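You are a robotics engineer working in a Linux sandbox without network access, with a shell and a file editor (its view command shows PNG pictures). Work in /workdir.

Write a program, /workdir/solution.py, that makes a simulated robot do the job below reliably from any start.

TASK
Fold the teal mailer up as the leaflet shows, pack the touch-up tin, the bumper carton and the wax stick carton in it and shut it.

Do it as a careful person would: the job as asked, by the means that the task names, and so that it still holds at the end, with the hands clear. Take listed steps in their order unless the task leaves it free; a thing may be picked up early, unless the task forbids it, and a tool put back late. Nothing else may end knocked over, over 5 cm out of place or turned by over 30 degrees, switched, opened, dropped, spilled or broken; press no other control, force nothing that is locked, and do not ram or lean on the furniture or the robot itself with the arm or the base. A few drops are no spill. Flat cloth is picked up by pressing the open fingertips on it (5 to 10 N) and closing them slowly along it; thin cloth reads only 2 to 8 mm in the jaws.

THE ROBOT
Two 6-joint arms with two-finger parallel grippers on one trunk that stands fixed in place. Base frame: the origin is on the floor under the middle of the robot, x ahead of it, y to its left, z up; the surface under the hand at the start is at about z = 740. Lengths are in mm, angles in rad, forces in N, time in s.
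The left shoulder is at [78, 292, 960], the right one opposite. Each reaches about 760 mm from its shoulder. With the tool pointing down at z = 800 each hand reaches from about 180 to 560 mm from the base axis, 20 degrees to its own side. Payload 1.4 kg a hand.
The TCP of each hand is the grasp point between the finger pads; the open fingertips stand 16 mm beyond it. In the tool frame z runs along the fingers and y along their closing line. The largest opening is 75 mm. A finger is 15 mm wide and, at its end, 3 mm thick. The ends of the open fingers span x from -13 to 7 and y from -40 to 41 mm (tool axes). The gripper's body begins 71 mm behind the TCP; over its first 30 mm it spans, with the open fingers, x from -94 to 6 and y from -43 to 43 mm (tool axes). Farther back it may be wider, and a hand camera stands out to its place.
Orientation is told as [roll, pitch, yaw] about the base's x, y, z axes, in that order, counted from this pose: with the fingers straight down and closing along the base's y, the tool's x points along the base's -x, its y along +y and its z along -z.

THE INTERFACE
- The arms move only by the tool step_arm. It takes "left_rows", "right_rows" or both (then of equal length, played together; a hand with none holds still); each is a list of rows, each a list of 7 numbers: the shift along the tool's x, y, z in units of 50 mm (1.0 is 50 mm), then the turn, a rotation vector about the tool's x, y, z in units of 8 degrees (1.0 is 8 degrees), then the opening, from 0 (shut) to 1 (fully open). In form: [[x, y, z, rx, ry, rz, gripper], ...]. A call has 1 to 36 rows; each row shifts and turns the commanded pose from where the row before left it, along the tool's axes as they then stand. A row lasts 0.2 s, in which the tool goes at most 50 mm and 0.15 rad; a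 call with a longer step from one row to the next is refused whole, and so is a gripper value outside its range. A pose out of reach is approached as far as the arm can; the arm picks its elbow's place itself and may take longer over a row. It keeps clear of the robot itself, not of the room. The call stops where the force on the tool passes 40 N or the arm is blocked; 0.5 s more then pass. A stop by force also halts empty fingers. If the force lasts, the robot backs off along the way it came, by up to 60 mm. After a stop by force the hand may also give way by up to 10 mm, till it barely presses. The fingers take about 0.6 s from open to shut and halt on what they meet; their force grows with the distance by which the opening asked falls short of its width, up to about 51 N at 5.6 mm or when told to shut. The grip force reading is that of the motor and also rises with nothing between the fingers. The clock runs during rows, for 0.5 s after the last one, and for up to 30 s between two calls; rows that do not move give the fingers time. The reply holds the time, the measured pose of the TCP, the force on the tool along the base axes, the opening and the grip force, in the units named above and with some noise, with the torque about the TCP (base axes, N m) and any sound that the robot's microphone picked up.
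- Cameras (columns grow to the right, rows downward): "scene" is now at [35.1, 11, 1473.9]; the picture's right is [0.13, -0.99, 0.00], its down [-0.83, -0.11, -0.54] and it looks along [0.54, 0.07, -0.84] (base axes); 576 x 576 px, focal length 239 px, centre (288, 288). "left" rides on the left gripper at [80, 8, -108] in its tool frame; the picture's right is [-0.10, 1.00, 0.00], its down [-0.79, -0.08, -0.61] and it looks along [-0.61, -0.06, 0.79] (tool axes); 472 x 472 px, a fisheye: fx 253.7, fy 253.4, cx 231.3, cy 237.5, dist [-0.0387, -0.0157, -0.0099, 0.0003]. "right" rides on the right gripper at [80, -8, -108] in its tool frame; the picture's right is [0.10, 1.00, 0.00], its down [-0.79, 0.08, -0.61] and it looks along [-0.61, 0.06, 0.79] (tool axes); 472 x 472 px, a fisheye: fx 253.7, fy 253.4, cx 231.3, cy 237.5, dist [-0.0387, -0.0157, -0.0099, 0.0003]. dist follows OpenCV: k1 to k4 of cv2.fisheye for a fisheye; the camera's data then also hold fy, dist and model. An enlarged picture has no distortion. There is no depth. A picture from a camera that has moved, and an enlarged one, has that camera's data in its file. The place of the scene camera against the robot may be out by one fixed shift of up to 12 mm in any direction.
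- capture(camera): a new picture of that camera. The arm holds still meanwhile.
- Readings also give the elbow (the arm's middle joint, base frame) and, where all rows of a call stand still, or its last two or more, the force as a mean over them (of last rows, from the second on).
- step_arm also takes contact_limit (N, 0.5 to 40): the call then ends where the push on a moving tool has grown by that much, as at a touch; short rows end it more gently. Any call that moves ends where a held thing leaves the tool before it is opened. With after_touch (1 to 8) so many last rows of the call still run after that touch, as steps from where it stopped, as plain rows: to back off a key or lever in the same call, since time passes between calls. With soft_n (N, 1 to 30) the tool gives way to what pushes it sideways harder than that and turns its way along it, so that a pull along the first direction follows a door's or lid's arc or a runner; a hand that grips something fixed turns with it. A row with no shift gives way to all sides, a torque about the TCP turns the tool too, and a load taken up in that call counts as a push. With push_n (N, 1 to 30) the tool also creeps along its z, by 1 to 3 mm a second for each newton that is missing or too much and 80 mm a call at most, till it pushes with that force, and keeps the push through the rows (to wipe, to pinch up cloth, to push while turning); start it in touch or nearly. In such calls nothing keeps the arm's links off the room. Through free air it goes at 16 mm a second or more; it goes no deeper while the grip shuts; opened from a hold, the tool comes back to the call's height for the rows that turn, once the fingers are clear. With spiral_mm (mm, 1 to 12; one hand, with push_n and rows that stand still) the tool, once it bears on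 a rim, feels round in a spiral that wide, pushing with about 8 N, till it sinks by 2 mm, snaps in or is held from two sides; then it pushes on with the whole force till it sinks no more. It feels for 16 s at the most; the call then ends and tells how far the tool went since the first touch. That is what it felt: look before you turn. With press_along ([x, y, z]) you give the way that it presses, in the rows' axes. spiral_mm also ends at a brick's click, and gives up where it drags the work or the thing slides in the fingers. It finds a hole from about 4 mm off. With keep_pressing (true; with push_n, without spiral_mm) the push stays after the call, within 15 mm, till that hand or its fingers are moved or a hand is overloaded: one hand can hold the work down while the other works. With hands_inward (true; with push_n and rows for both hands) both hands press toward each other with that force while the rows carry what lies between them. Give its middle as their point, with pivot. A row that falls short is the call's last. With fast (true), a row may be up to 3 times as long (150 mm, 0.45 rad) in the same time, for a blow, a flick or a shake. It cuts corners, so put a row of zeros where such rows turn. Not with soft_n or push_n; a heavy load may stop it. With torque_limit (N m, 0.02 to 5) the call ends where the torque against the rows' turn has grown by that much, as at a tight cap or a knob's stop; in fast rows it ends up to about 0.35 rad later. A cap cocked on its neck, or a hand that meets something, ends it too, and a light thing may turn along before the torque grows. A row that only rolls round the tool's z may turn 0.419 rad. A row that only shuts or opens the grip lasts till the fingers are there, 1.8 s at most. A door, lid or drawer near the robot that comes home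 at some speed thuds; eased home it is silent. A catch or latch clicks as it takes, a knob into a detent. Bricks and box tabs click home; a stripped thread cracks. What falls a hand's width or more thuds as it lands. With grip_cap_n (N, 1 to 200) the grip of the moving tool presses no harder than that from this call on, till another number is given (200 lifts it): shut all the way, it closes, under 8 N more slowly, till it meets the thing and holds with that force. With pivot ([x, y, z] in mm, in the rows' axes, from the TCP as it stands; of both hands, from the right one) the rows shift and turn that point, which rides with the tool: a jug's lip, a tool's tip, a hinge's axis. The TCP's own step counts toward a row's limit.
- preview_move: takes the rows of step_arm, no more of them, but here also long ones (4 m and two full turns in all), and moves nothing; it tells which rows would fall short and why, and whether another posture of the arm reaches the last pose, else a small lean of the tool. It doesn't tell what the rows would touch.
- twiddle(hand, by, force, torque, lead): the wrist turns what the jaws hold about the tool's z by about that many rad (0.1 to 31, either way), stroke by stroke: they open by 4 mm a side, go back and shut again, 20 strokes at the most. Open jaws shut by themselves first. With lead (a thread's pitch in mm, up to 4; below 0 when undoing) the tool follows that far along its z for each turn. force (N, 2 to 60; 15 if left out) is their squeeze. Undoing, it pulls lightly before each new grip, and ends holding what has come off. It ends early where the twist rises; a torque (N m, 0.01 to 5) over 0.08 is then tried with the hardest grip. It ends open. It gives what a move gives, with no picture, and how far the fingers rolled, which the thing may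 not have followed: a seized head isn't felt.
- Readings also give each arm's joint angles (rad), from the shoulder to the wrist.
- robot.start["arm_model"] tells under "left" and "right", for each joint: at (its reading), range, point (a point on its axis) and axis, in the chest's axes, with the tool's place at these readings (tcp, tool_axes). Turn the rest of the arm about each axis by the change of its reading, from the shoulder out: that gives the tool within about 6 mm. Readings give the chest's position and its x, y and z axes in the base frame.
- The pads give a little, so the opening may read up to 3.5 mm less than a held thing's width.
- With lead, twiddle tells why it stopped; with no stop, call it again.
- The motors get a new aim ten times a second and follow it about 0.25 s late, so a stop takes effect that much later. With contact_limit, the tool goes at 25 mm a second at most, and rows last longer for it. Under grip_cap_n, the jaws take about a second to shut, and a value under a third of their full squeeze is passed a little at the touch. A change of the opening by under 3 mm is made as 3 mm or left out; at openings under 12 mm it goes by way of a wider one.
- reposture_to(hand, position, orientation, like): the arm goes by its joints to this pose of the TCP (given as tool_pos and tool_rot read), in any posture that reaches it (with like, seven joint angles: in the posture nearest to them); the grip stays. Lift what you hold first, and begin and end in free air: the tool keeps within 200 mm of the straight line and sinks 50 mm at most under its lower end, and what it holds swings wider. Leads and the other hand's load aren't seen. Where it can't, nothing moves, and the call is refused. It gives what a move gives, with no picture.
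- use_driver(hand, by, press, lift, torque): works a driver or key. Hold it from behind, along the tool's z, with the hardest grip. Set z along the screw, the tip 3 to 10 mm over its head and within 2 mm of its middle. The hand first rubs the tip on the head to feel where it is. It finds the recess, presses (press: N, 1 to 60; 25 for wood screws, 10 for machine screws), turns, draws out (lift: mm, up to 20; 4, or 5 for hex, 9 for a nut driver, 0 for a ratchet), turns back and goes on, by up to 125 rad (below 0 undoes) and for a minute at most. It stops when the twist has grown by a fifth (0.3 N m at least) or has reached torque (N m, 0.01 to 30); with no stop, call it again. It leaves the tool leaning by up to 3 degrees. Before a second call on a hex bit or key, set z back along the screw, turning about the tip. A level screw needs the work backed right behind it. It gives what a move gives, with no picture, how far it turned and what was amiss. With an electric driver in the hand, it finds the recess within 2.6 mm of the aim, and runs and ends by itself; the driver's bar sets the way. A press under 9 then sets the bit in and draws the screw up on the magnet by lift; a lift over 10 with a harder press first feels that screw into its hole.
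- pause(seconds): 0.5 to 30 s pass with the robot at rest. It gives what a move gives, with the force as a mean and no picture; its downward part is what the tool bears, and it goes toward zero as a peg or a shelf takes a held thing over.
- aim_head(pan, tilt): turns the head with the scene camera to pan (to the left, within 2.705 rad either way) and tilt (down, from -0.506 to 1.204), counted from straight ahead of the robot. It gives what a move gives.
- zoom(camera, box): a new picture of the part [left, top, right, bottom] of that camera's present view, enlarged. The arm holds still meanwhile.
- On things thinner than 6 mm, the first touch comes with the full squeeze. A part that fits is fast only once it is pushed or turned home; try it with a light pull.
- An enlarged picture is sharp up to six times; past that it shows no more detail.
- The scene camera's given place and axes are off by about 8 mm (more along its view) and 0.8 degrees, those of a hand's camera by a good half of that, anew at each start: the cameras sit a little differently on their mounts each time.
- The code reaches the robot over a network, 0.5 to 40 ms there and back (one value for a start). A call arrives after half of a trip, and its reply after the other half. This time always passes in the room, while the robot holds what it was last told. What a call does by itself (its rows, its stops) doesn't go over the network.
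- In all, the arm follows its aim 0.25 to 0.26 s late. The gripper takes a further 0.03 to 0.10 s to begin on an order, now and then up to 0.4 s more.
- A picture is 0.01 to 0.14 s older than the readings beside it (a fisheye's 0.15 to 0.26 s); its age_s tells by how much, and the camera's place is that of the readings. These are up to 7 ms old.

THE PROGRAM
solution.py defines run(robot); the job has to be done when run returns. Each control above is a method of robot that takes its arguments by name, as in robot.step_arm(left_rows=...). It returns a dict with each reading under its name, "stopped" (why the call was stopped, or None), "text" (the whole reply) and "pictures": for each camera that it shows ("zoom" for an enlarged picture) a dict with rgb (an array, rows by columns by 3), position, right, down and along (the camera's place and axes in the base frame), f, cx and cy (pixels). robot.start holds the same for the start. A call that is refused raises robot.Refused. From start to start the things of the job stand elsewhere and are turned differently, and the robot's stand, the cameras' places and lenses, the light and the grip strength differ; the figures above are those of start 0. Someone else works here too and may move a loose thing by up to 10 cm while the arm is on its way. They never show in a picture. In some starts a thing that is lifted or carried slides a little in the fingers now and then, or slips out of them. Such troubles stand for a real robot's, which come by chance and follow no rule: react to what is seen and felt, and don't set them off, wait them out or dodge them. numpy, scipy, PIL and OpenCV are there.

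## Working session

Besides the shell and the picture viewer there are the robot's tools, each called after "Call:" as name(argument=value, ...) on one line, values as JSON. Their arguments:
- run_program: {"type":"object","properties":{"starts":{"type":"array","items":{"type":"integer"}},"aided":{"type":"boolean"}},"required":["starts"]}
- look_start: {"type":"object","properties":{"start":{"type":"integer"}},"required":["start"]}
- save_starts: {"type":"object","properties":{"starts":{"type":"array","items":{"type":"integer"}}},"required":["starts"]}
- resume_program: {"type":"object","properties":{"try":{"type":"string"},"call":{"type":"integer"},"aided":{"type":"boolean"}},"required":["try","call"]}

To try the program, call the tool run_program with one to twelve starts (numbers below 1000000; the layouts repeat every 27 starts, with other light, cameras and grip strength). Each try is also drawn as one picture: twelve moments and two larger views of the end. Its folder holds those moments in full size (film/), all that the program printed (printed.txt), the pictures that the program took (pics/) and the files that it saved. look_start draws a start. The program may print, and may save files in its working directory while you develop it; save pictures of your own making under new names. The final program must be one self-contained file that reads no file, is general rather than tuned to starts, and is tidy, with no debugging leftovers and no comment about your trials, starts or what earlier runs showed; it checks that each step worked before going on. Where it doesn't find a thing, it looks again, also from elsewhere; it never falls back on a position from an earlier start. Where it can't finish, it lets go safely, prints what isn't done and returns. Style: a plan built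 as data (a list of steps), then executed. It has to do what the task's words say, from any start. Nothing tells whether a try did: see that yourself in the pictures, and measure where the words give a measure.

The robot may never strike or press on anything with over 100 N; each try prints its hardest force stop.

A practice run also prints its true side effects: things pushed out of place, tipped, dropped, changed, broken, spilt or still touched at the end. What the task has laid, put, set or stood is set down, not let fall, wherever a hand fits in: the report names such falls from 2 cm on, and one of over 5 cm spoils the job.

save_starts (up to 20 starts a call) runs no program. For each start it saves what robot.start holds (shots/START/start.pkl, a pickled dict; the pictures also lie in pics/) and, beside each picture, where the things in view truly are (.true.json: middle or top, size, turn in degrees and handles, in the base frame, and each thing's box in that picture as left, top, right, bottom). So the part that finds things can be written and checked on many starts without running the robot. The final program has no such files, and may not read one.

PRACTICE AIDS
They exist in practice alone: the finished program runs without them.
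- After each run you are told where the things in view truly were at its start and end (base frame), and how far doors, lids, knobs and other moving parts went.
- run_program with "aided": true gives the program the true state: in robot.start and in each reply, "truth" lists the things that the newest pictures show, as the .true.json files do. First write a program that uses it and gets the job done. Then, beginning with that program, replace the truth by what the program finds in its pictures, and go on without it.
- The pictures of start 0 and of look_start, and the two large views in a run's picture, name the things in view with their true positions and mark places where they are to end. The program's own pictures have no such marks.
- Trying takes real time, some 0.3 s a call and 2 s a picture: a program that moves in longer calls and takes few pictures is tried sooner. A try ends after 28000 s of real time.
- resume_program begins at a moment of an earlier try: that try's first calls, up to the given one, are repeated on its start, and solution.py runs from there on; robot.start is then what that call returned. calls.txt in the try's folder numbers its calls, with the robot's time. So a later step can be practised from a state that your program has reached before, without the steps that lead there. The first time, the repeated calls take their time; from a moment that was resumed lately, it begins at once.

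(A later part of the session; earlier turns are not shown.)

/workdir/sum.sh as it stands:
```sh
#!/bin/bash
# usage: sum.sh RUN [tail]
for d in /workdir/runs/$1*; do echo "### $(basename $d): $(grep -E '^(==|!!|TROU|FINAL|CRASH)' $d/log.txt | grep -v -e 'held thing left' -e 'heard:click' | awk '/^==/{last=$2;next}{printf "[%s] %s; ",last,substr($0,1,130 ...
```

Call:
run_program(starts=[44,45,46,47,48,49,50,51], aided=true)

```text
start 44: the program ran to its end; ended at 1151 s after 671 calls; force stops 0; side effects: kit box is still touched; kit box right dust is still touched; picture: runs/106_start44/film.png
truly, at the start (base frame, mm): teal mailer middle [399.0, -69.0, 741.0], turned -78.0 degrees; touch-up tin middle [659.0, 185.0, 751.0], turned -17.0 degrees; teal mailer inside top [403.0, -68.0, 743.0], turned -78.0 degrees; bumper carton middle [330.0, -364.0, 750.0], turned -5.0 degrees; wax stick carton middle [627.0, -228.0, 749.0], turned 156.0 degrees; teal mailer right front ear middle [337.0, -210.0, 741.0], turned to -0.0 degrees (shut 90.0, open 0.0); teal mailer right wall top middle [435.0, -241.0, 741.0], turned to 0.0 degrees (shut 90.0, open 0.0); teal mailer right outer wall middle [427.0, -204.0, 741.0], turned to -0.0 degrees (shut 90.0, open 0.0); teal mailer right inner wall middle [443.0, -277.0, 741.0], turned to 0.0 degrees (shut 90.0, open 0.0); teal mailer left front ear middle [286.0, 35.0, 741.0], turned to -0.0 degrees (shut 90.0, open 0.0); teal mailer front wall middle [310.0, -87.0, 741.0], turned to 0.0 degrees (shut 90.0, open 0.0); teal mailer left outer wall middle [371.0, 66.0, 741.0], turned to -0.0 degrees (shut 90.0, open 0.0); teal mailer left wall top middle [363.0, 103.0, 741.0], turned to 0.0 degrees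 (shut 90.0, open 0.0); teal mailer left inner wall middle [356.0, 140.0, 741.0], turned to 0.0 degrees (shut 90.0, open 0.0); teal mailer right back ear middle [513.0, -173.0, 741.0], turned to 0.0 degrees (shut 90.0, open 0.0); teal mailer left back ear middle [461.0, 72.0, 741.0], turned to 0.0 degrees (shut 90.0, open 0.0)
truly, at the end (base frame, mm): teal mailer middle [237.0, -392.0, 805.0], turned 167.0 degrees; touch-up tin middle [303.0, -377.0, 773.0], turned -80.0 degrees; teal mailer inside top [237.0, -396.0, 806.0], turned 167.0 degrees; bumper carton middle [263.0, -384.0, 801.0], turned -87.0 degrees; wax stick carton middle [240.0, -379.0, 825.0], turned 93.0 degrees; teal mailer right lid wing middle [230.0, -415.0, 959.0], turned to 78.7 degrees (shut 90.0, open 0.0); teal mailer right wall top middle [202.0, -384.0, 922.0], turned to 81.7 degrees (shut 90.0, open 0.0); teal mailer right inner wall middle [185.0, -380.0, 893.0], turned to 97.6 degrees (shut 90.0, open 0.0); teal mailer right outer wall middle [179.0, -379.0, 896.0], turned to 89.6 degrees (shut 90.0, open 0.0); teal mailer right front ear middle [187.0, -349.0, 893.0], turned to 89.5 degrees (shut 90.0, open 0.0); teal mailer lid middle [301.0, -456.0, 902.0], turned to 9.3 degrees (shut 90.0, open 0.0); teal mailer tuck flap middle [342.0, -425.0, 943.0], turned to 83.3 degrees (shut 90.0, open 0.0); teal mailer back wall middle [246.0, -452.0, 832.0], turned to 89.4 degrees (shut 90.0, open 0.0); teal mailer front wall middle [270.0, -341.0, 832.0], turned to 89.7 degrees (shut 90.0, open 0.0); teal mailer left lid wing middle [374.0, -447.0, 842.0], turned to 91.5 degrees (shut 90.0, open 0.0); teal mailer left wall top middle [356.0, -418.0, 798.0], turned to 81.5 degrees (shut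 90.0, open 0.0)
truly, parts that move: teal mailer right front ear turns from 90 (shut) to 0 (open) degrees: -0 at the start, -77.4 to 160 on the way, 89.5 at the end; teal mailer right wall top turns from 90 (shut) to 0 (open) degrees: 0 at the start, -1.1 to 99.2 on the way, 81.7 at the end; teal mailer right outer wall turns from 90 (shut) to 0 (open) degrees: -0 at the start, -0.4 to 90.4 on the way, 89.6 at the end; teal mailer right inner wall turns from 90 (shut) to 0 (open) degrees: 0 at the start, -0.1 to 109.8 on the way, 97.6 at the end; teal mailer left front ear turns from 90 (shut) to 0 (open) degrees: -0 at the start, -77.4 to 160.3 on the way, 89.5 at the end; teal mailer front wall turns from 90 (shut) to 0 (open) degrees: 0 at the start, 0 to 162.4 on the way, 89.7 at the end; teal mailer left outer wall turns from 90 (shut) to 0 (open) degrees: -0 at the start, -2.9 to 90.4 on the way, 89.7 at the end; teal mailer left wall top turns from 90 (shut) to 0 (open) degrees: 0 at the start, -1 to 99.3 on the way, 81.5 at the end
Trouble in the step "pack the wax stick carton": the wax stick carton is gone from its place.
Trouble in the step "pack the wax stick carton": the wax stick carton is gone from its place.
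Trouble in the step "shut the lid": the lid does not follow.
Trouble in the step "shut the lid": the mailer is not to be seen.
Trouble in the step "shut the lid": the mailer is not to be seen.
Trouble in the step "shut the lid": the mailer is not to be seen.

start 45: the program ran to its end; ended at 1205 s after 650 calls; force stops 0; side effects: none; picture: runs/106_start45/film.png
truly, at the start (base frame, mm): teal mailer middle [329.0, -120.0, 741.0], turned -120.0 degrees; touch-up tin middle [567.0, 55.0, 751.0], turned -89.0 degrees; teal mailer inside top [332.0, -122.0, 743.0], turned -120.0 degrees; bumper carton middle [267.0, -418.0, 750.0], turned 179.0 degrees; wax stick carton middle [528.0, -467.0, 749.0], turned -91.0 degrees; teal mailer front wall middle [250.0, -74.0, 741.0], turned to 0.0 degrees (shut 90.0, open 0.0); teal mailer left front ear middle [315.0, 33.0, 741.0], turned to -0.0 degrees (shut 90.0, open 0.0); teal mailer left outer wall middle [398.0, -1.0, 741.0], turned to -0.0 degrees (shut 90.0, open 0.0); teal mailer right inner wall middle [221.0, -304.0, 741.0], turned to 0.0 degrees (shut 90.0, open 0.0); teal mailer right wall top middle [240.0, -272.0, 741.0], turned to 0.0 degrees (shut 90.0, open 0.0); teal mailer left wall top middle [418.0, 32.0, 741.0], turned to 0.0 degrees (shut 90.0, open 0.0); teal mailer right front ear middle [188.0, -183.0, 741.0], turned to -0.0 degrees (shut 90.0, open 0.0); teal mailer right back ear middle [343.0, -273.0, 741.0], turned to 0.0 degrees (shut 90.0, open 0.0); teal mailer right outer wall middle [259.0, -239.0, 741.0], turned to -0.0 degrees (shut 90.0, open 0.0); teal mailer left inner wall middle [436.0, 64.0, 741.0], turned to 0.0 degrees (shut 90.0, open 0.0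); teal mailer back wall middle [407.0, -166.0, 741.0], turned to -0.0 degrees (shut 90.0, open 0.0)
truly, at the end (base frame, mm): teal mailer middle [400.0, -5.0, 741.0], turned -92.0 degrees; teal mailer inside top [404.0, -5.0, 743.0], turned -92.0 degrees; bumper carton middle [403.0, -18.0, 753.0], turned 179.0 degrees; teal mailer right wall top middle [397.0, -105.0, 811.0], turned to 80.5 degrees (shut 90.0, open 0.0); teal mailer left wall top middle [403.0, 95.0, 811.0], turned to 80.7 degrees (shut 90.0, open 0.0); teal mailer right lid wing middle [393.0, -96.0, 803.0], turned to 92.4 degrees (shut 90.0, open 0.0); teal mailer right outer wall middle [397.0, -108.0, 776.0], turned to 89.7 degrees (shut 90.0, open 0.0); teal mailer left lid wing middle [398.0, 85.0, 803.0], turned to 94.6 degrees (shut 90.0, open 0.0); teal mailer left outer wall middle [403.0, 98.0, 776.0], turned to 89.7 degrees (shut 90.0, open 0.0); teal mailer right inner wall middle [397.0, -101.0, 778.0], turned to 98.8 degrees (shut 90.0, open 0.0); teal mailer left inner wall middle [403.0, 91.0, 778.0], turned to 98.6 degrees (shut 90.0, open 0.0)
truly, parts that move: teal mailer front wall turns from 90 (shut) to 0 (open) degrees: 0 at the start, 0 to 162.6 on the way, 89.6 at the end; teal mailer left front ear turns from 90 (shut) to 0 (open) degrees: -0 at the start, -78.1 to 159.4 on the way, 89.6 at the end; teal mailer left outer wall turns from 90 (shut) to 0 (open) degrees: -0 at the start, -3.4 to 90.4 on the way, 89.7 at the end; teal mailer right inner wall turns from 90 (shut) to 0 (open) degrees: 0 at the start, 0 to 109.9 on the way, 98.8 at the end; teal mailer right wall top turns from 90 (shut) to 0 (open) degrees: 0 at the start, -1.5 to 99.5 on the way, 80.5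 at the end; teal mailer left wall top turns from 90 (shut) to 0 (open) degrees: 0 at the start, -0.8 to 98.3 on the way, 80.7 at the end; teal mailer right front ear turns from 90 (shut) to 0 (open) degrees: -0 at the start, -78.1 to 155.2 on the way, 89.5 at the end; teal mailer right back ear turns from 90 (shut) to 0 (open) degrees: 0 at the start, -76.3 to 163.6 on the way, 89.5 at the end
Trouble in the step "shut the lid": it does not look right.
Trouble in the step "shut the lid": a hand was held up.
Trouble in the step "shut the lid": a hand was held up.
Trouble in the step "shut the lid": the tuck flap is not between the fingers.

start 46: the program ran to its end; ended at 1149 s after 634 calls; force stops 0; side effects: none; picture: runs/106_start46/film.png
truly, at the start (base frame, mm): teal mailer middle [380.0, -76.0, 741.0], turned -77.0 degrees; touch-up tin middle [512.0, 192.0, 751.0], turned -6.0 degrees; teal mailer inside top [384.0, -75.0, 743.0], turned -77.0 degrees; bumper carton middle [563.0, -361.0, 750.0], turned 154.0 degrees; wax stick carton middle [676.0, -259.0, 749.0], turned 6.0 degrees; teal mailer left front ear middle [264.0, 25.0, 741.0], turned to -0.0 degrees (shut 90.0, open 0.0); teal mailer right front ear middle [322.0, -219.0, 741.0], turned to -0.0 degrees (shut 90.0, open 0.0); teal mailer left outer wall middle [348.0, 58.0, 741.0], turned to -0.0 degrees (shut 90.0, open 0.0); teal mailer left wall top middle [339.0, 95.0, 741.0], turned to 0.0 degrees (shut 90.0, open 0.0); teal mailer right wall top middle [421.0, -247.0, 741.0], turned to 0.0 degrees (shut 90.0, open 0.0); teal mailer right outer wall middle [412.0, -211.0, 741.0], turned to -0.0 degrees (shut 90.0, open 0.0); teal mailer right inner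 wall middle [429.0, -284.0, 741.0], turned to 0.0 degrees (shut 90.0, open 0.0); teal mailer left inner wall middle [331.0, 131.0, 741.0], turned to 0.0 degrees (shut 90.0, open 0.0); teal mailer front wall middle [292.0, -97.0, 741.0], turned to 0.0 degrees (shut 90.0, open 0.0); teal mailer left back ear middle [438.0, 66.0, 741.0], turned to 0.0 degrees (shut 90.0, open 0.0); teal mailer right back ear middle [496.0, -177.0, 741.0], turned to 0.0 degrees (shut 90.0, open 0.0)
truly, at the end (base frame, mm): teal mailer middle [488.0, -120.0, 741.0], turned -99.0 degrees; touch-up tin middle [496.0, -67.0, 754.0], turned 0.0 degrees; teal mailer inside top [492.0, -121.0, 743.0], turned -99.0 degrees; bumper carton middle [494.0, -134.0, 753.0], turned 171.0 degrees; wax stick carton middle [477.0, -184.0, 752.0], turned -9.0 degrees; teal mailer right wall top middle [472.0, -219.0, 811.0], turned to 81.2 degrees (shut 90.0, open 0.0); teal mailer right lid wing middle [494.0, -211.0, 859.0], turned to 96.9 degrees (shut 90.0, open 0.0); teal mailer right outer wall middle [471.0, -222.0, 776.0], turned to 89.7 degrees (shut 90.0, open 0.0); teal mailer right inner wall middle [473.0, -215.0, 778.0], turned to 98.1 degrees (shut 90.0, open 0.0); teal mailer tuck flap middle [495.0, -121.0, 934.0], turned to 46.2 degrees (shut 90.0, open 0.0); teal mailer front wall middle [433.0, -111.0, 776.0], turned to 90.4 degrees (shut 90.0, open 0.0); teal mailer lid middle [532.0, -127.0, 864.0], turned to 12.5 degrees (shut 90.0, open 0.0)
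truly, parts that move: teal mailer left front ear turns from 90 (shut) to 0 (open) degrees: -0 at the start, -77.6 to 156.1 on the way, 89.5 at the end; teal mailer right front ear turns from 90 (shut) to 0 (open) degrees: -0 at the start, -77.6 to 156.2 on the way, 89.5 at the end; teal mailer left outer wall turns from 90 (shut) to 0 (open) degrees: -0 at the start, -3.1 to 90.4 on the way, 89.7 at the end; teal mailer left wall top turns from 90 (shut) to 0 (open) degrees: 0 at the start, -1.1 to 99 on the way, 80.6 at the end; teal mailer right wall top turns from 90 (shut) to 0 (open) degrees: 0 at the start, -0.9 to 99.1 on the way, 81.2 at the end; teal mailer right outer wall turns from 90 (shut) to 0 (open) degrees: -0 at the start, -0.1 to 90.4 on the way, 89.7 at the end; teal mailer right inner wall turns from 90 (shut) to 0 (open) degrees: 0 at the start, 0 to 105.3 on the way, 98.1 at the end; teal mailer left inner wall turns from 90 (shut) to 0 (open) degrees: 0 at the start, 0 to 110.5 on the way, 98.8 at the end
Trouble in the step "push the right wing out of the way": it does not look right.
Trouble in the step "shut the lid": the mailer is not as expected.
Trouble in the step "shut the lid": a hand was held up.
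Trouble in the step "shut the lid": the mailer is not as expected.
Trouble in the step "shut the lid": the mailer is not as expected.

start 47: the program ran to its end; ended at 1154 s after 630 calls; force stops 0; side effects: none; picture: runs/106_start47/film.png
truly, at the start (base frame, mm): teal mailer middle [279.0, -126.0, 741.0], turned -65.0 degrees; touch-up tin middle [456.0, 215.0, 751.0], turned -76.0 degrees; teal mailer inside top [283.0, -124.0, 743.0], turned -65.0 degrees; bumper carton middle [485.0, -425.0, 750.0], turned -151.0 degrees; wax stick carton middle [366.0, -481.0, 749.0], turned 103.0 degrees; teal mailer left back ear middle [308.0, 25.0, 741.0], turned to 0.0 degrees (shut 90.0, open 0.0); teal mailer left outer wall middle [221.0, -1.0, 741.0], turned to -0.0 degrees (shut 90.0, open 0.0); teal mailer left wall top middle [206.0, 34.0, 741.0], turned to 0.0 degrees (shut 90.0, open 0.0); teal mailer left inner wall middle [190.0, 67.0, 741.0], turned to 0.0 degrees (shut 90.0, open 0.0); teal mailer back wall middle [362.0, -88.0, 741.0], turned to -0.0 degrees (shut 90.0, open 0.0); teal mailer left lid wing middle [394.0, 56.0, 741.0], turned to 0.0 degrees (shut 90.0, open 0.0); teal mailer left front ear middle [145.0, -50.0, 741.0], turned to -0.0 degrees (shut 90.0, open 0.0); teal mailer lid middle [443.0, -50.0, 741.0], turned to -0.0 degrees (shut 90.0, open 0.0); teal mailer front wall middle [197.0, -164.0, 741.0], turned to 0.0 degrees (shut 90.0, open 0.0); teal mailer right inner wall middle [368.0, -320.0, 741.0], turned to 0.0 degrees (shut 90.0, open 0.0); teal mailer right wall top middle [353.0, -286.0, 741.0], turned to 0.0 degrees (shut 90.0, open 0.0)
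truly, at the end (base frame, mm): teal mailer middle [460.0, -23.0, 741.0], turned -116.0 degrees; touch-up tin middle [484.0, 23.0, 754.0], turned -88.0 degrees; teal mailer inside top [463.0, -25.0, 743.0], turned -116.0 degrees; bumper carton middle [461.0, -35.0, 753.0], turned 154.0 degrees; wax stick carton middle [432.0, -81.0, 752.0], turned 154.0 degrees; teal mailer right lid wing middle [451.0, -117.0, 866.0], turned to 98.5 degrees (shut 90.0, open 0.0); teal mailer right wall top middle [416.0, -113.0, 811.0], turned to 80.4 degrees (shut 90.0, open 0.0); teal mailer right outer wall middle [415.0, -116.0, 776.0], turned to 89.7 degrees (shut 90.0, open 0.0); teal mailer right inner wall middle [418.0, -110.0, 778.0], turned to 98.9 degrees (shut 90.0, open 0.0)
truly, parts that move: teal mailer left back ear turns from 90 (shut) to 0 (open) degrees: 0 at the start, -75.8 to 153.7 on the way, 89.5 at the end; teal mailer left outer wall turns from 90 (shut) to 0 (open) degrees: -0 at the start, -3 to 90.4 on the way, 89.7 at the end; teal mailer left wall top turns from 90 (shut) to 0 (open) degrees: 0 at the start, -0.9 to 99.3 on the way, 80.4 at the end; teal mailer left inner wall turns from 90 (shut) to 0 (open) degrees: 0 at the start, 0 to 110.2 on the way, 98.9 at the end; teal mailer back wall turns from 90 (shut) to 0 (open) degrees: -0 at the start, -0 to 161.7 on the way, 89.8 at the end; teal mailer left lid wing turns from 90 (shut) to 0 (open) degrees: 0 at the start, -0.1 to 168.1 on the way, 96.8 at the end; teal mailer left front ear turns from 90 (shut) to 0 (open) degrees: -0 at the start, -77.1 to 160.5 on the way, 89.5 at the end; teal mailer lid turns from 90 (shut) to 0 (open) degrees: -0 at the start, -5.6 to 8.5 on the way, -1.3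 at the end
Trouble in the step "pack the tin": the tin is not in the fingers.
Trouble in the step "shut the lid": the mailer is not as expected.
Trouble in the step "shut the lid": the tuck flap is not between the fingers.
Trouble in the step "shut the lid": the tuck flap is not between the fingers.
Trouble in the step "shut the lid": the tuck flap is not between the fingers.

start 48: the program ran to its end; ended at 1138 s after 622 calls; force stops 0; side effects: none; picture: runs/106_start48/film.png
truly, at the start (base frame, mm): teal mailer middle [431.0, 47.0, 741.0], turned -67.0 degrees; touch-up tin middle [493.0, 323.0, 751.0], turned 144.0 degrees; teal mailer inside top [435.0, 49.0, 743.0], turned -67.0 degrees; bumper carton middle [600.0, -279.0, 750.0], turned 153.0 degrees; wax stick carton middle [647.0, -384.0, 749.0], turned -83.0 degrees; teal mailer left front ear middle [300.0, 128.0, 741.0], turned to -0.0 degrees (shut 90.0, open 0.0); teal mailer left outer wall middle [377.0, 175.0, 741.0], turned to -0.0 degrees (shut 90.0, open 0.0); teal mailer left wall top middle [363.0, 210.0, 741.0], turned to 0.0 degrees (shut 90.0, open 0.0); teal mailer left inner wall middle [348.0, 244.0, 741.0], turned to 0.0 degrees (shut 90.0, open 0.0); teal mailer front wall middle [347.0, 12.0, 741.0], turned to 0.0 degrees (shut 90.0, open 0.0); teal mailer left back ear middle [465.0, 197.0, 741.0], turned to 0.0 degrees (shut 90.0, open 0.0); teal mailer back wall middle [515.0, 83.0, 741.0], turned to -0.0 degrees (shut 90.0, open 0.0); teal mailer right front ear middle [397.0, -103.0, 741.0], turned to -0.0 degrees (shut 90.0, open 0.0); teal mailer left lid wing middle [552.0, 226.0, 741.0], turned to 0.0 degrees (shut 90.0, open 0.0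); teal mailer right outer wall middle [484.0, -80.0, 741.0], turned to -0.0 degrees (shut 90.0, open 0.0); teal mailer lid middle [597.0, 117.0, 741.0], turned to -0.0 degrees (shut 90.0, open 0.0)
truly, at the end (base frame, mm): teal mailer middle [426.0, -24.0, 741.0], turned -90.0 degrees; touch-up tin middle [427.0, 29.0, 754.0], turned 142.0 degrees; teal mailer inside top [430.0, -24.0, 743.0], turned -90.0 degrees; bumper carton middle [427.0, -38.0, 753.0], turned -180.0 degrees; wax stick carton middle [422.0, -92.0, 752.0], turned 0.0 degrees; teal mailer right wall top middle [425.0, -124.0, 811.0], turned to 81.3 degrees (shut 90.0, open 0.0); teal mailer right lid wing middle [436.0, -114.0, 851.0], turned to 94.5 degrees (shut 90.0, open 0.0); teal mailer right outer wall middle [425.0, -127.0, 776.0], turned to 89.7 degrees (shut 90.0, open 0.0); teal mailer right inner wall middle [425.0, -120.0, 778.0], turned to 98.1 degrees (shut 90.0, open 0.0); teal mailer left wall top middle [426.0, 76.0, 811.0], turned to 82.0 degrees (shut 90.0, open 0.0); teal mailer left lid wing middle [437.0, 66.0, 851.0], turned to 93.5 degrees (shut 90.0, open 0.0)
truly, parts that move: teal mailer left front ear turns from 90 (shut) to 0 (open) degrees: -0 at the start, -77.6 to 159.6 on the way, 89.5 at the end; teal mailer left outer wall turns from 90 (shut) to 0 (open) degrees: -0 at the start, -2.9 to 90.4 on the way, 89.7 at the end; teal mailer left wall top turns from 90 (shut) to 0 (open) degrees: 0 at the start, -1.3 to 99.1 on the way, 82 at the end; teal mailer left inner wall turns from 90 (shut) to 0 (open) degrees: 0 at the start, 0 to 110 on the way, 97.4 at the end; teal mailer front wall turns from 90 (shut) to 0 (open) degrees: 0 at the start, 0 to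 162.5 on the way, 89.6 at the end; teal mailer left back ear turns from 90 (shut) to 0 (open) degrees: 0 at the start, -78.8 to 151.2 on the way, 89.5 at the end; teal mailer back wall turns from 90 (shut) to 0 (open) degrees: -0 at the start, -0 to 163 on the way, 90.3 at the end; teal mailer right front ear turns from 90 (shut) to 0 (open) degrees: -0 at the start, -77.6 to 168.1 on the way, 89.5 at the end
Trouble in the step "shut the lid": the lid does not follow.
Trouble in the step "shut the lid": a hand was held up.
Trouble in the step "shut the lid": a hand was held up.
Trouble in the step "shut the lid": a hand was held up.

start 49: the program ran to its end; ended at 984 s after 543 calls; force stops 0; side effects: none; picture: runs/106_start49/film.png
truly, at the start (base frame, mm): teal mailer middle [393.0, -101.0, 741.0], turned -78.0 degrees; touch-up tin middle [611.0, 172.0, 751.0], turned -11.0 degrees; teal mailer inside top [396.0, -100.0, 743.0], turned -78.0 degrees; bumper carton middle [514.0, -396.0, 750.0], turned -78.0 degrees; wax stick carton middle [601.0, -294.0, 749.0], turned 129.0 degrees; teal mailer left front ear middle [279.0, 3.0, 741.0], turned to -0.0 degrees (shut 90.0, open 0.0); teal mailer left outer wall middle [364.0, 34.0, 741.0], turned to -0.0 degrees (shut 90.0, open 0.0); teal mailer left wall top middle [356.0, 71.0, 741.0], turned to 0.0 degrees (shut 90.0, open 0.0); teal mailer left inner wall middle [349.0, 108.0, 741.0], turned to 0.0 degrees (shut 90.0, open 0.0); teal mailer front wall middle [304.0, -119.0, 741.0], turned to 0.0 degrees (shut 90.0, open 0.0); teal mailer left back ear middle [455.0, 40.0, 741.0], turned to 0.0 degrees (shut 90.0, open 0.0); teal mailer right front ear middle [331.0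, -242.0, 741.0], turned to -0.0 degrees (shut 90.0, open 0.0); teal mailer right wall top middle [429.0, -273.0, 741.0], turned to 0.0 degrees (shut 90.0, open 0.0); teal mailer right inner wall middle [436.0, -309.0, 741.0], turned to 0.0 degrees (shut 90.0, open 0.0); teal mailer right outer wall middle [421.0, -236.0, 741.0], turned to -0.0 degrees (shut 90.0, open 0.0); teal mailer back wall middle [482.0, -82.0, 741.0], turned to -0.0 degrees (shut 90.0, open 0.0)
truly, at the end (base frame, mm): teal mailer middle [416.0, -10.0, 741.0], turned -92.0 degrees; touch-up tin middle [421.0, 41.0, 754.0], turned 1.0 degrees; teal mailer inside top [420.0, -10.0, 743.0], turned -92.0 degrees; bumper carton middle [418.0, -20.0, 753.0], turned -1.0 degrees; wax stick carton middle [415.0, -74.0, 752.0], turned 179.0 degrees; teal mailer right wall top middle [413.0, -110.0, 811.0], turned to 81.1 degrees (shut 90.0, open 0.0); teal mailer right front ear middle [381.0, -109.0, 775.0], turned to 89.5 degrees (shut 90.0, open 0.0); teal mailer right outer wall middle [413.0, -113.0, 776.0], turned to 89.7 degrees (shut 90.0, open 0.0); teal mailer left front ear middle [387.0, 91.0, 775.0], turned to 89.5 degrees (shut 90.0, open 0.0); teal mailer left wall top middle [419.0, 90.0, 811.0], turned to 80.6 degrees (shut 90.0, open 0.0); teal mailer right inner wall middle [413.0, -106.0, 778.0], turned to 98.2 degrees (shut 90.0, open 0.0); teal mailer right lid wing middle [415.0, -100.0, 783.0], turned to 94.7 degrees (shut 90.0, open 0.0); teal mailer left outer wall middle [419.0, 93.0, 776.0], turned to 89.7 degrees (shut 90.0, open 0.0); teal mailer left inner wall middle [419.0, 86.0, 778.0], turned to 98.7 degrees (shut 90.0, open 0.0); teal mailer left lid wing middle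 [420.0, 79.0, 783.0], turned to 97.2 degrees (shut 90.0, open 0.0)
truly, parts that move: teal mailer left front ear turns from 90 (shut) to 0 (open) degrees: -0 at the start, -76.9 to 154.8 on the way, 89.5 at the end; teal mailer left outer wall turns from 90 (shut) to 0 (open) degrees: -0 at the start, -3.1 to 90.4 on the way, 89.7 at the end; teal mailer left wall top turns from 90 (shut) to 0 (open) degrees: 0 at the start, -0.9 to 99 on the way, 80.6 at the end; teal mailer left inner wall turns from 90 (shut) to 0 (open) degrees: 0 at the start, 0 to 109.8 on the way, 98.7 at the end; teal mailer front wall turns from 90 (shut) to 0 (open) degrees: 0 at the start, 0 to 162.3 on the way, 89.3 at the end; teal mailer left back ear turns from 90 (shut) to 0 (open) degrees: 0 at the start, -77.9 to 154.2 on the way, 89.5 at the end; teal mailer right front ear turns from 90 (shut) to 0 (open) degrees: -0 at the start, -76.9 to 160 on the way, 89.5 at the end; teal mailer right wall top turns from 90 (shut) to 0 (open) degrees: 0 at the start, -0.2 to 98.3 on the way, 81.1 at the end

start 50: the program ran to its end; ended at 1067 s after 592 calls; force stops 1, the hardest at 40 N; side effects: none; picture: runs/106_start50/film.png
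truly, at the start (base frame, mm): teal mailer middle [365.0, 33.0, 741.0], turned -60.0 degrees; touch-up tin middle [550.0, 309.0, 751.0], turned -63.0 degrees; teal mailer inside top [369.0, 35.0, 743.0], turned -60.0 degrees; bumper carton middle [332.0, -443.0, 750.0], turned 75.0 degrees; wax stick carton middle [463.0, -291.0, 749.0], turned -8.0 degrees; teal mailer left outer wall middle [297.0, 154.0, 741.0], turned to -0.0 degrees (shut 90.0, open 0.0); teal mailer left front ear middle [225.0, 98.0, 741.0], turned to -0.0 degrees (shut 90.0, open 0.0); teal mailer front wall middle [286.0, -11.0, 741.0], turned to 0.0 degrees (shut 90.0, open 0.0); teal mailer left wall top middle [278.0, 186.0, 741.0], turned to 0.0 degrees (shut 90.0, open 0.0); teal mailer left back ear middle [381.0, 187.0, 741.0], turned to 0.0 degrees (shut 90.0, open 0.0); teal mailer right front ear middle [349.0, -120.0, 741.0], turned to -0.0 degrees (shut 90.0, open 0.0); teal mailer back wall middle [444.0, 78.0, 741.0], turned to -0.0 degrees (shut 90.0, open 0.0); teal mailer right inner wall middle [470.0, -152.0, 741.0], turned to 0.0 degrees (shut 90.0, open 0.0); teal mailer right wall top middle [452.0, -119.0, 741.0], turned to 0.0 degrees (shut 90.0, open 0.0); teal mailer left inner wall middle [260.0, 219.0, 741.0], turned to 0.0 degrees (shut 90.0, open 0.0); teal mailer right outer wall middle [433.0, -87.0, 741.0], turned to -0.0 degrees (shut 90.0, open 0.0)
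truly, at the end (base frame, mm): teal mailer middle [414.0, 3.0, 741.0], turned -90.0 degrees; touch-up tin middle [417.0, 54.0, 754.0], turned -57.0 degrees; teal mailer inside top [418.0, 3.0, 743.0], turned -90.0 degrees; bumper carton middle [420.0, -9.0, 753.0], turned 177.0 degrees; wax stick carton middle [415.0, -60.0, 752.0], turned 2.0 degrees; teal mailer left wall top middle [413.0, 103.0, 811.0], turned to 80.1 degrees (shut 90.0, open 0.0); teal mailer left front ear middle [382.0, 103.0, 775.0], turned to 89.7 degrees (shut 90.0, open 0.0); teal mailer right wall top middle [414.0, -97.0, 811.0], turned to 80.2 degrees (shut 90.0, open 0.0); teal mailer right front ear middle [383.0, -97.0, 775.0], turned to 89.5 degrees (shut 90.0, open 0.0); teal mailer left outer wall middle [413.0, 106.0, 776.0], turned to 89.7 degrees (shut 90.0, open 0.0); teal mailer left inner wall middle [414.0, 99.0, 778.0], turned to 99.2 degrees (shut 90.0, open 0.0); teal mailer left lid wing middle [415.0, 93.0, 783.0], turned to 94.2 degrees (shut 90.0, open 0.0); teal mailer right outer wall middle [414.0, -101.0, 776.0], turned to 89.7 degrees (shut 90.0, open 0.0); teal mailer right inner wall middle [414.0, -94.0, 778.0], turned to 99.1 degrees (shut 90.0, open 0.0); teal mailer right lid wing middle [416.0, -86.0, 783.0], turned to 96.3 degrees (shut 90.0, open 0.0)
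truly, parts that move: teal mailer left outer wall turns from 90 (shut) to 0 (open) degrees: -0 at the start, -3.4 to 90.4 on the way, 89.7 at the end; teal mailer left front ear turns from 90 (shut) to 0 (open) degrees: -0 at the start, -78.2 to 161.4 on the way, 89.7 at the end; teal mailer front wall turns from 90 (shut) to 0 (open) degrees: 0 at the start, 0 to 162.6 on the way, 89.3 at the end; teal mailer left wall top turns from 90 (shut) to 0 (open) degrees: 0 at the start, -1 to 99.2 on the way, 80.1 at the end; teal mailer left back ear turns from 90 (shut) to 0 (open) degrees: 0 at the start, -77.6 to 151.9 on the way, 89.5 at the end; teal mailer right front ear turns from 90 (shut) to 0 (open) degrees: -0 at the start, -78.2 to 160.7 on the way, 89.5 at the end; teal mailer back wall turns from 90 (shut) to 0 (open) degrees: -0 at the start, -0 to 162.2 on the way, 90.9 at the end; teal mailer right inner wall turns from 90 (shut) to 0 (open) degrees: 0 at the start, 0 to 110 on the way, 99.1 at the end
Trouble in the step "roll the right side wall and latch it": a hand was held up.

start 51: the program ran to its end; ended at 1238 s after 684 calls; force stops 0; side effects: none; picture: runs/106_start51/film.png
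truly, at the start (base frame, mm): teal mailer middle [254.0, 54.0, 741.0], turned -100.0 degrees; touch-up tin middle [521.0, 254.0, 751.0], turned 54.0 degrees; teal mailer inside top [258.0, 54.0, 743.0], turned -100.0 degrees; bumper carton middle [402.0, -210.0, 750.0], turned 1.0 degrees; wax stick carton middle [487.0, -387.0, 749.0], turned -123.0 degrees; teal mailer left back ear middle [365.0, 161.0, 741.0], turned to 0.0 degrees (shut 90.0, open 0.0); teal mailer back wall middle [344.0, 38.0, 741.0], turned to -0.0 degrees (shut 90.0, open 0.0); teal mailer left outer wall middle [279.0, 190.0, 741.0], turned to -0.0 degrees (shut 90.0, open 0.0); teal mailer left wall top middle [286.0, 227.0, 741.0], turned to 0.0 degrees (shut 90.0, open 0.0); teal mailer left lid wing middle [453.0, 137.0, 741.0], turned to 0.0 degrees (shut 90.0, open 0.0); teal mailer lid middle [432.0, 22.0, 741.0], turned to -0.0 degrees (shut 90.0, open 0.0); teal mailer left front ear middle [189.0, 194.0, 741.0], turned to -0.0 degrees (shut 90.0, open 0.0); teal mailer front wall middle [165.0, 71.0, 741.0], turned to -0.0 degrees (shut 90.0, open 0.0); teal mailer left inner wall middle [293.0, 264.0, 741.0], turned to 0.0 degrees (shut 90.0, open 0.0); teal mailer right back ear middle [320.0, -85.0, 741.0], turned to 0.0 degrees (shut 90.0, open 0.0); teal mailer right outer wall middle [229.0, -81.0, 741.0], turned to -0.0 degrees (shut 90.0, open 0.0)
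truly, at the end (base frame, mm): teal mailer middle [479.0, -45.0, 741.0], turned -112.0 degrees; touch-up tin middle [498.0, 4.0, 754.0], turned 39.0 degrees; teal mailer inside top [482.0, -47.0, 743.0], turned -112.0 degrees; bumper carton middle [479.0, -59.0, 753.0], turned -21.0 degrees; wax stick carton middle [454.0, -105.0, 752.0], turned 158.0 degrees; teal mailer right wall top middle [442.0, -138.0, 811.0], turned to 80.6 degrees (shut 90.0, open 0.0); teal mailer right lid wing middle [476.0, -140.0, 866.0], turned to 97.8 degrees (shut 90.0, open 0.0); teal mailer right outer wall middle [441.0, -142.0, 776.0], turned to 89.7 degrees (shut 90.0, open 0.0); teal mailer right inner wall middle [443.0, -135.0, 778.0], turned to 98.7 degrees (shut 90.0, open 0.0)
truly, parts that move: teal mailer left back ear turns from 90 (shut) to 0 (open) degrees: 0 at the start, -76.4 to 153.3 on the way, 89.5 at the end; teal mailer back wall turns from 90 (shut) to 0 (open) degrees: -0 at the start, -0 to 161.8 on the way, 89.9 at the end; teal mailer left outer wall turns from 90 (shut) to 0 (open) degrees: -0 at the start, -3.1 to 90.4 on the way, 89.7 at the end; teal mailer left wall top turns from 90 (shut) to 0 (open) degrees: 0 at the start, -1.3 to 98.8 on the way, 80.6 at the end; teal mailer left lid wing turns from 90 (shut) to 0 (open) degrees: 0 at the start, -0.8 to 167.8 on the way, 96.6 at the end; teal mailer lid turns from 90 (shut) to 0 (open) degrees: -0 at the start, -5.9 to 9.4 on the way, -1.3 at the end; teal mailer left front ear turns from 90 (shut) to 0 (open) degrees: -0 at the start, -77.8 to 158.9 on the way, 89.5 at the end; teal mailer front wall turns from 90 (shut) to 0 (open) degrees: -0 at the start, -0 to 162.5 on the way, 89.5 at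 the end
Trouble in the step "crease the front wall": it does not look right.
Trouble in the step "shut the lid": the mailer is not as expected.
Trouble in the step "shut the lid": the tuck flap is not between the fingers.
Trouble in the step "shut the lid": the tuck flap is not between the fingers.
Trouble in the step "shut the lid": the tuck flap is not between the fingers.
```

```bash
cd /workdir && ./sum.sh 106
```

```text
### 106_start44: [22] TROUBLE 22 the wax stick carton is gone from its place; [22] TROUBLE 22 the wax stick carton is gone from its place; [27] TROUBLE 27 the lid does not follow; [27] FINAL UNDONE shut the lid lid~60 lt=81 lw=92 lid=9 rt=82 rw=79 tuck=83; last: 27
### 106_start45: [27] TROUBLE 27 it does not look right; [27] !! 600  left hand out of reach, approached as far as the arm can:row 22 (row 22: the arm would meet the robot's body; short by 4.0; [27] TROUBLE 27 a hand was held up; [27] !! 604  left hand out of reach, approached as far as the arm can:row 1 (row 1: the arm would meet the robot's body; short by 10.0 ; [27] !! 620  left hand out of reach, approached as far as the arm can:row 22 (row 22: the arm would meet the robot's body; short by 4.0; [27] TROUBLE 27 a hand was held up; [27] !! 624  left hand out of reach, approached as far as the arm can:row 1 (row 1: the arm would meet the robot's body; short by 9.0 m; [27] TROUBLE 27 the tuck flap is not between the fingers; [27] FINAL UNDONE shut the lid lid~74 lt=81 lw=95 lid=71 rt=80 rw=92 tuck=104; last: 27
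### 106_start46: [17] TROUBLE 17 it does not look right; [27] TROUBLE 27 the mailer is not as expected; [27] !! 586  left hand out of reach, approached as far as the arm can:row 20 (row 20: the arm would meet the other arm; short by 5.0 mm; [27] TROUBLE 27 a hand was held up; [27] TROUBLE 27 the mailer is not as expected; [27] TROUBLE 27 the mailer is not as expected; [27] FINAL UNDONE shut the lid lid~41 lt=81 lw=95 lid=12 rt=81 rw=97 tuck=46; last: 27
### 106_start47: [21] TROUBLE 21 the tin is not in the fingers; [27] TROUBLE 27 the mailer is not as expected; [27] TROUBLE 27 the tuck flap is not between the fingers; [27] TROUBLE 27 the tuck flap is not between the fingers; [27] TROUBLE 27 the tuck flap is not between the fingers; [27] FINAL UNDONE shut the lid lid~1 lt=80 lw=97 lid=-1 rt=80 rw=98 tuck=46; last: 27
### 106_start48: [27] TROUBLE 27 the lid does not follow; [27] !! 580  left hand out of reach, approached as far as the arm can:row 20 (row 20: the arm would meet the other arm; short by 6.0 mm; [27] TROUBLE 27 a hand was held up; [27] !! 597  left hand out of reach, approached as far as the arm can:row 21 (row 21: the arm would meet the other arm; short by 10.0 m; [27] TROUBLE 27 a hand was held up; [27] !! 614  left hand out of reach, approached as far as the arm can:row 20 (row 20: the arm would meet the other arm; short by 10.0 m; [27] TROUBLE 27 a hand was held up; [27] FINAL UNDONE shut the lid lid~52 lt=82 lw=94 lid=23 rt=81 rw=94 tuck=80; last: 27
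### 106_start49: [27] FINAL ok lid~89 lt=81 lw=97 lid=92 rt=81 rw=95 tuck=88; last: 27
### 106_start50: [19] !! 391 stopped in row 1 (left hand): FORCE (the readings are from after the stop); [19] TROUBLE 19 a hand was held up; [27] FINAL ok lid~90 lt=80 lw=94 lid=92 rt=80 rw=96 tuck=88; last: 27
### 106_start51: [8] TROUBLE 8 it does not look right; [8] !! 254  the left forearm leant on something, up to 6 N:; [8] !! 255  the left forearm leant on something, up to 7 N:; [27] TROUBLE 27 the mailer is not as expected; [27] TROUBLE 27 the tuck flap is not between the fingers; [27] TROUBLE 27 the tuck flap is not between the fingers; [27] TROUBLE 27 the tuck flap is not between the fingers; [27] FINAL UNDONE shut the lid lid~1 lt=81 lw=97 lid=-1 rt=81 rw=98 tuck=48; last: 27
```

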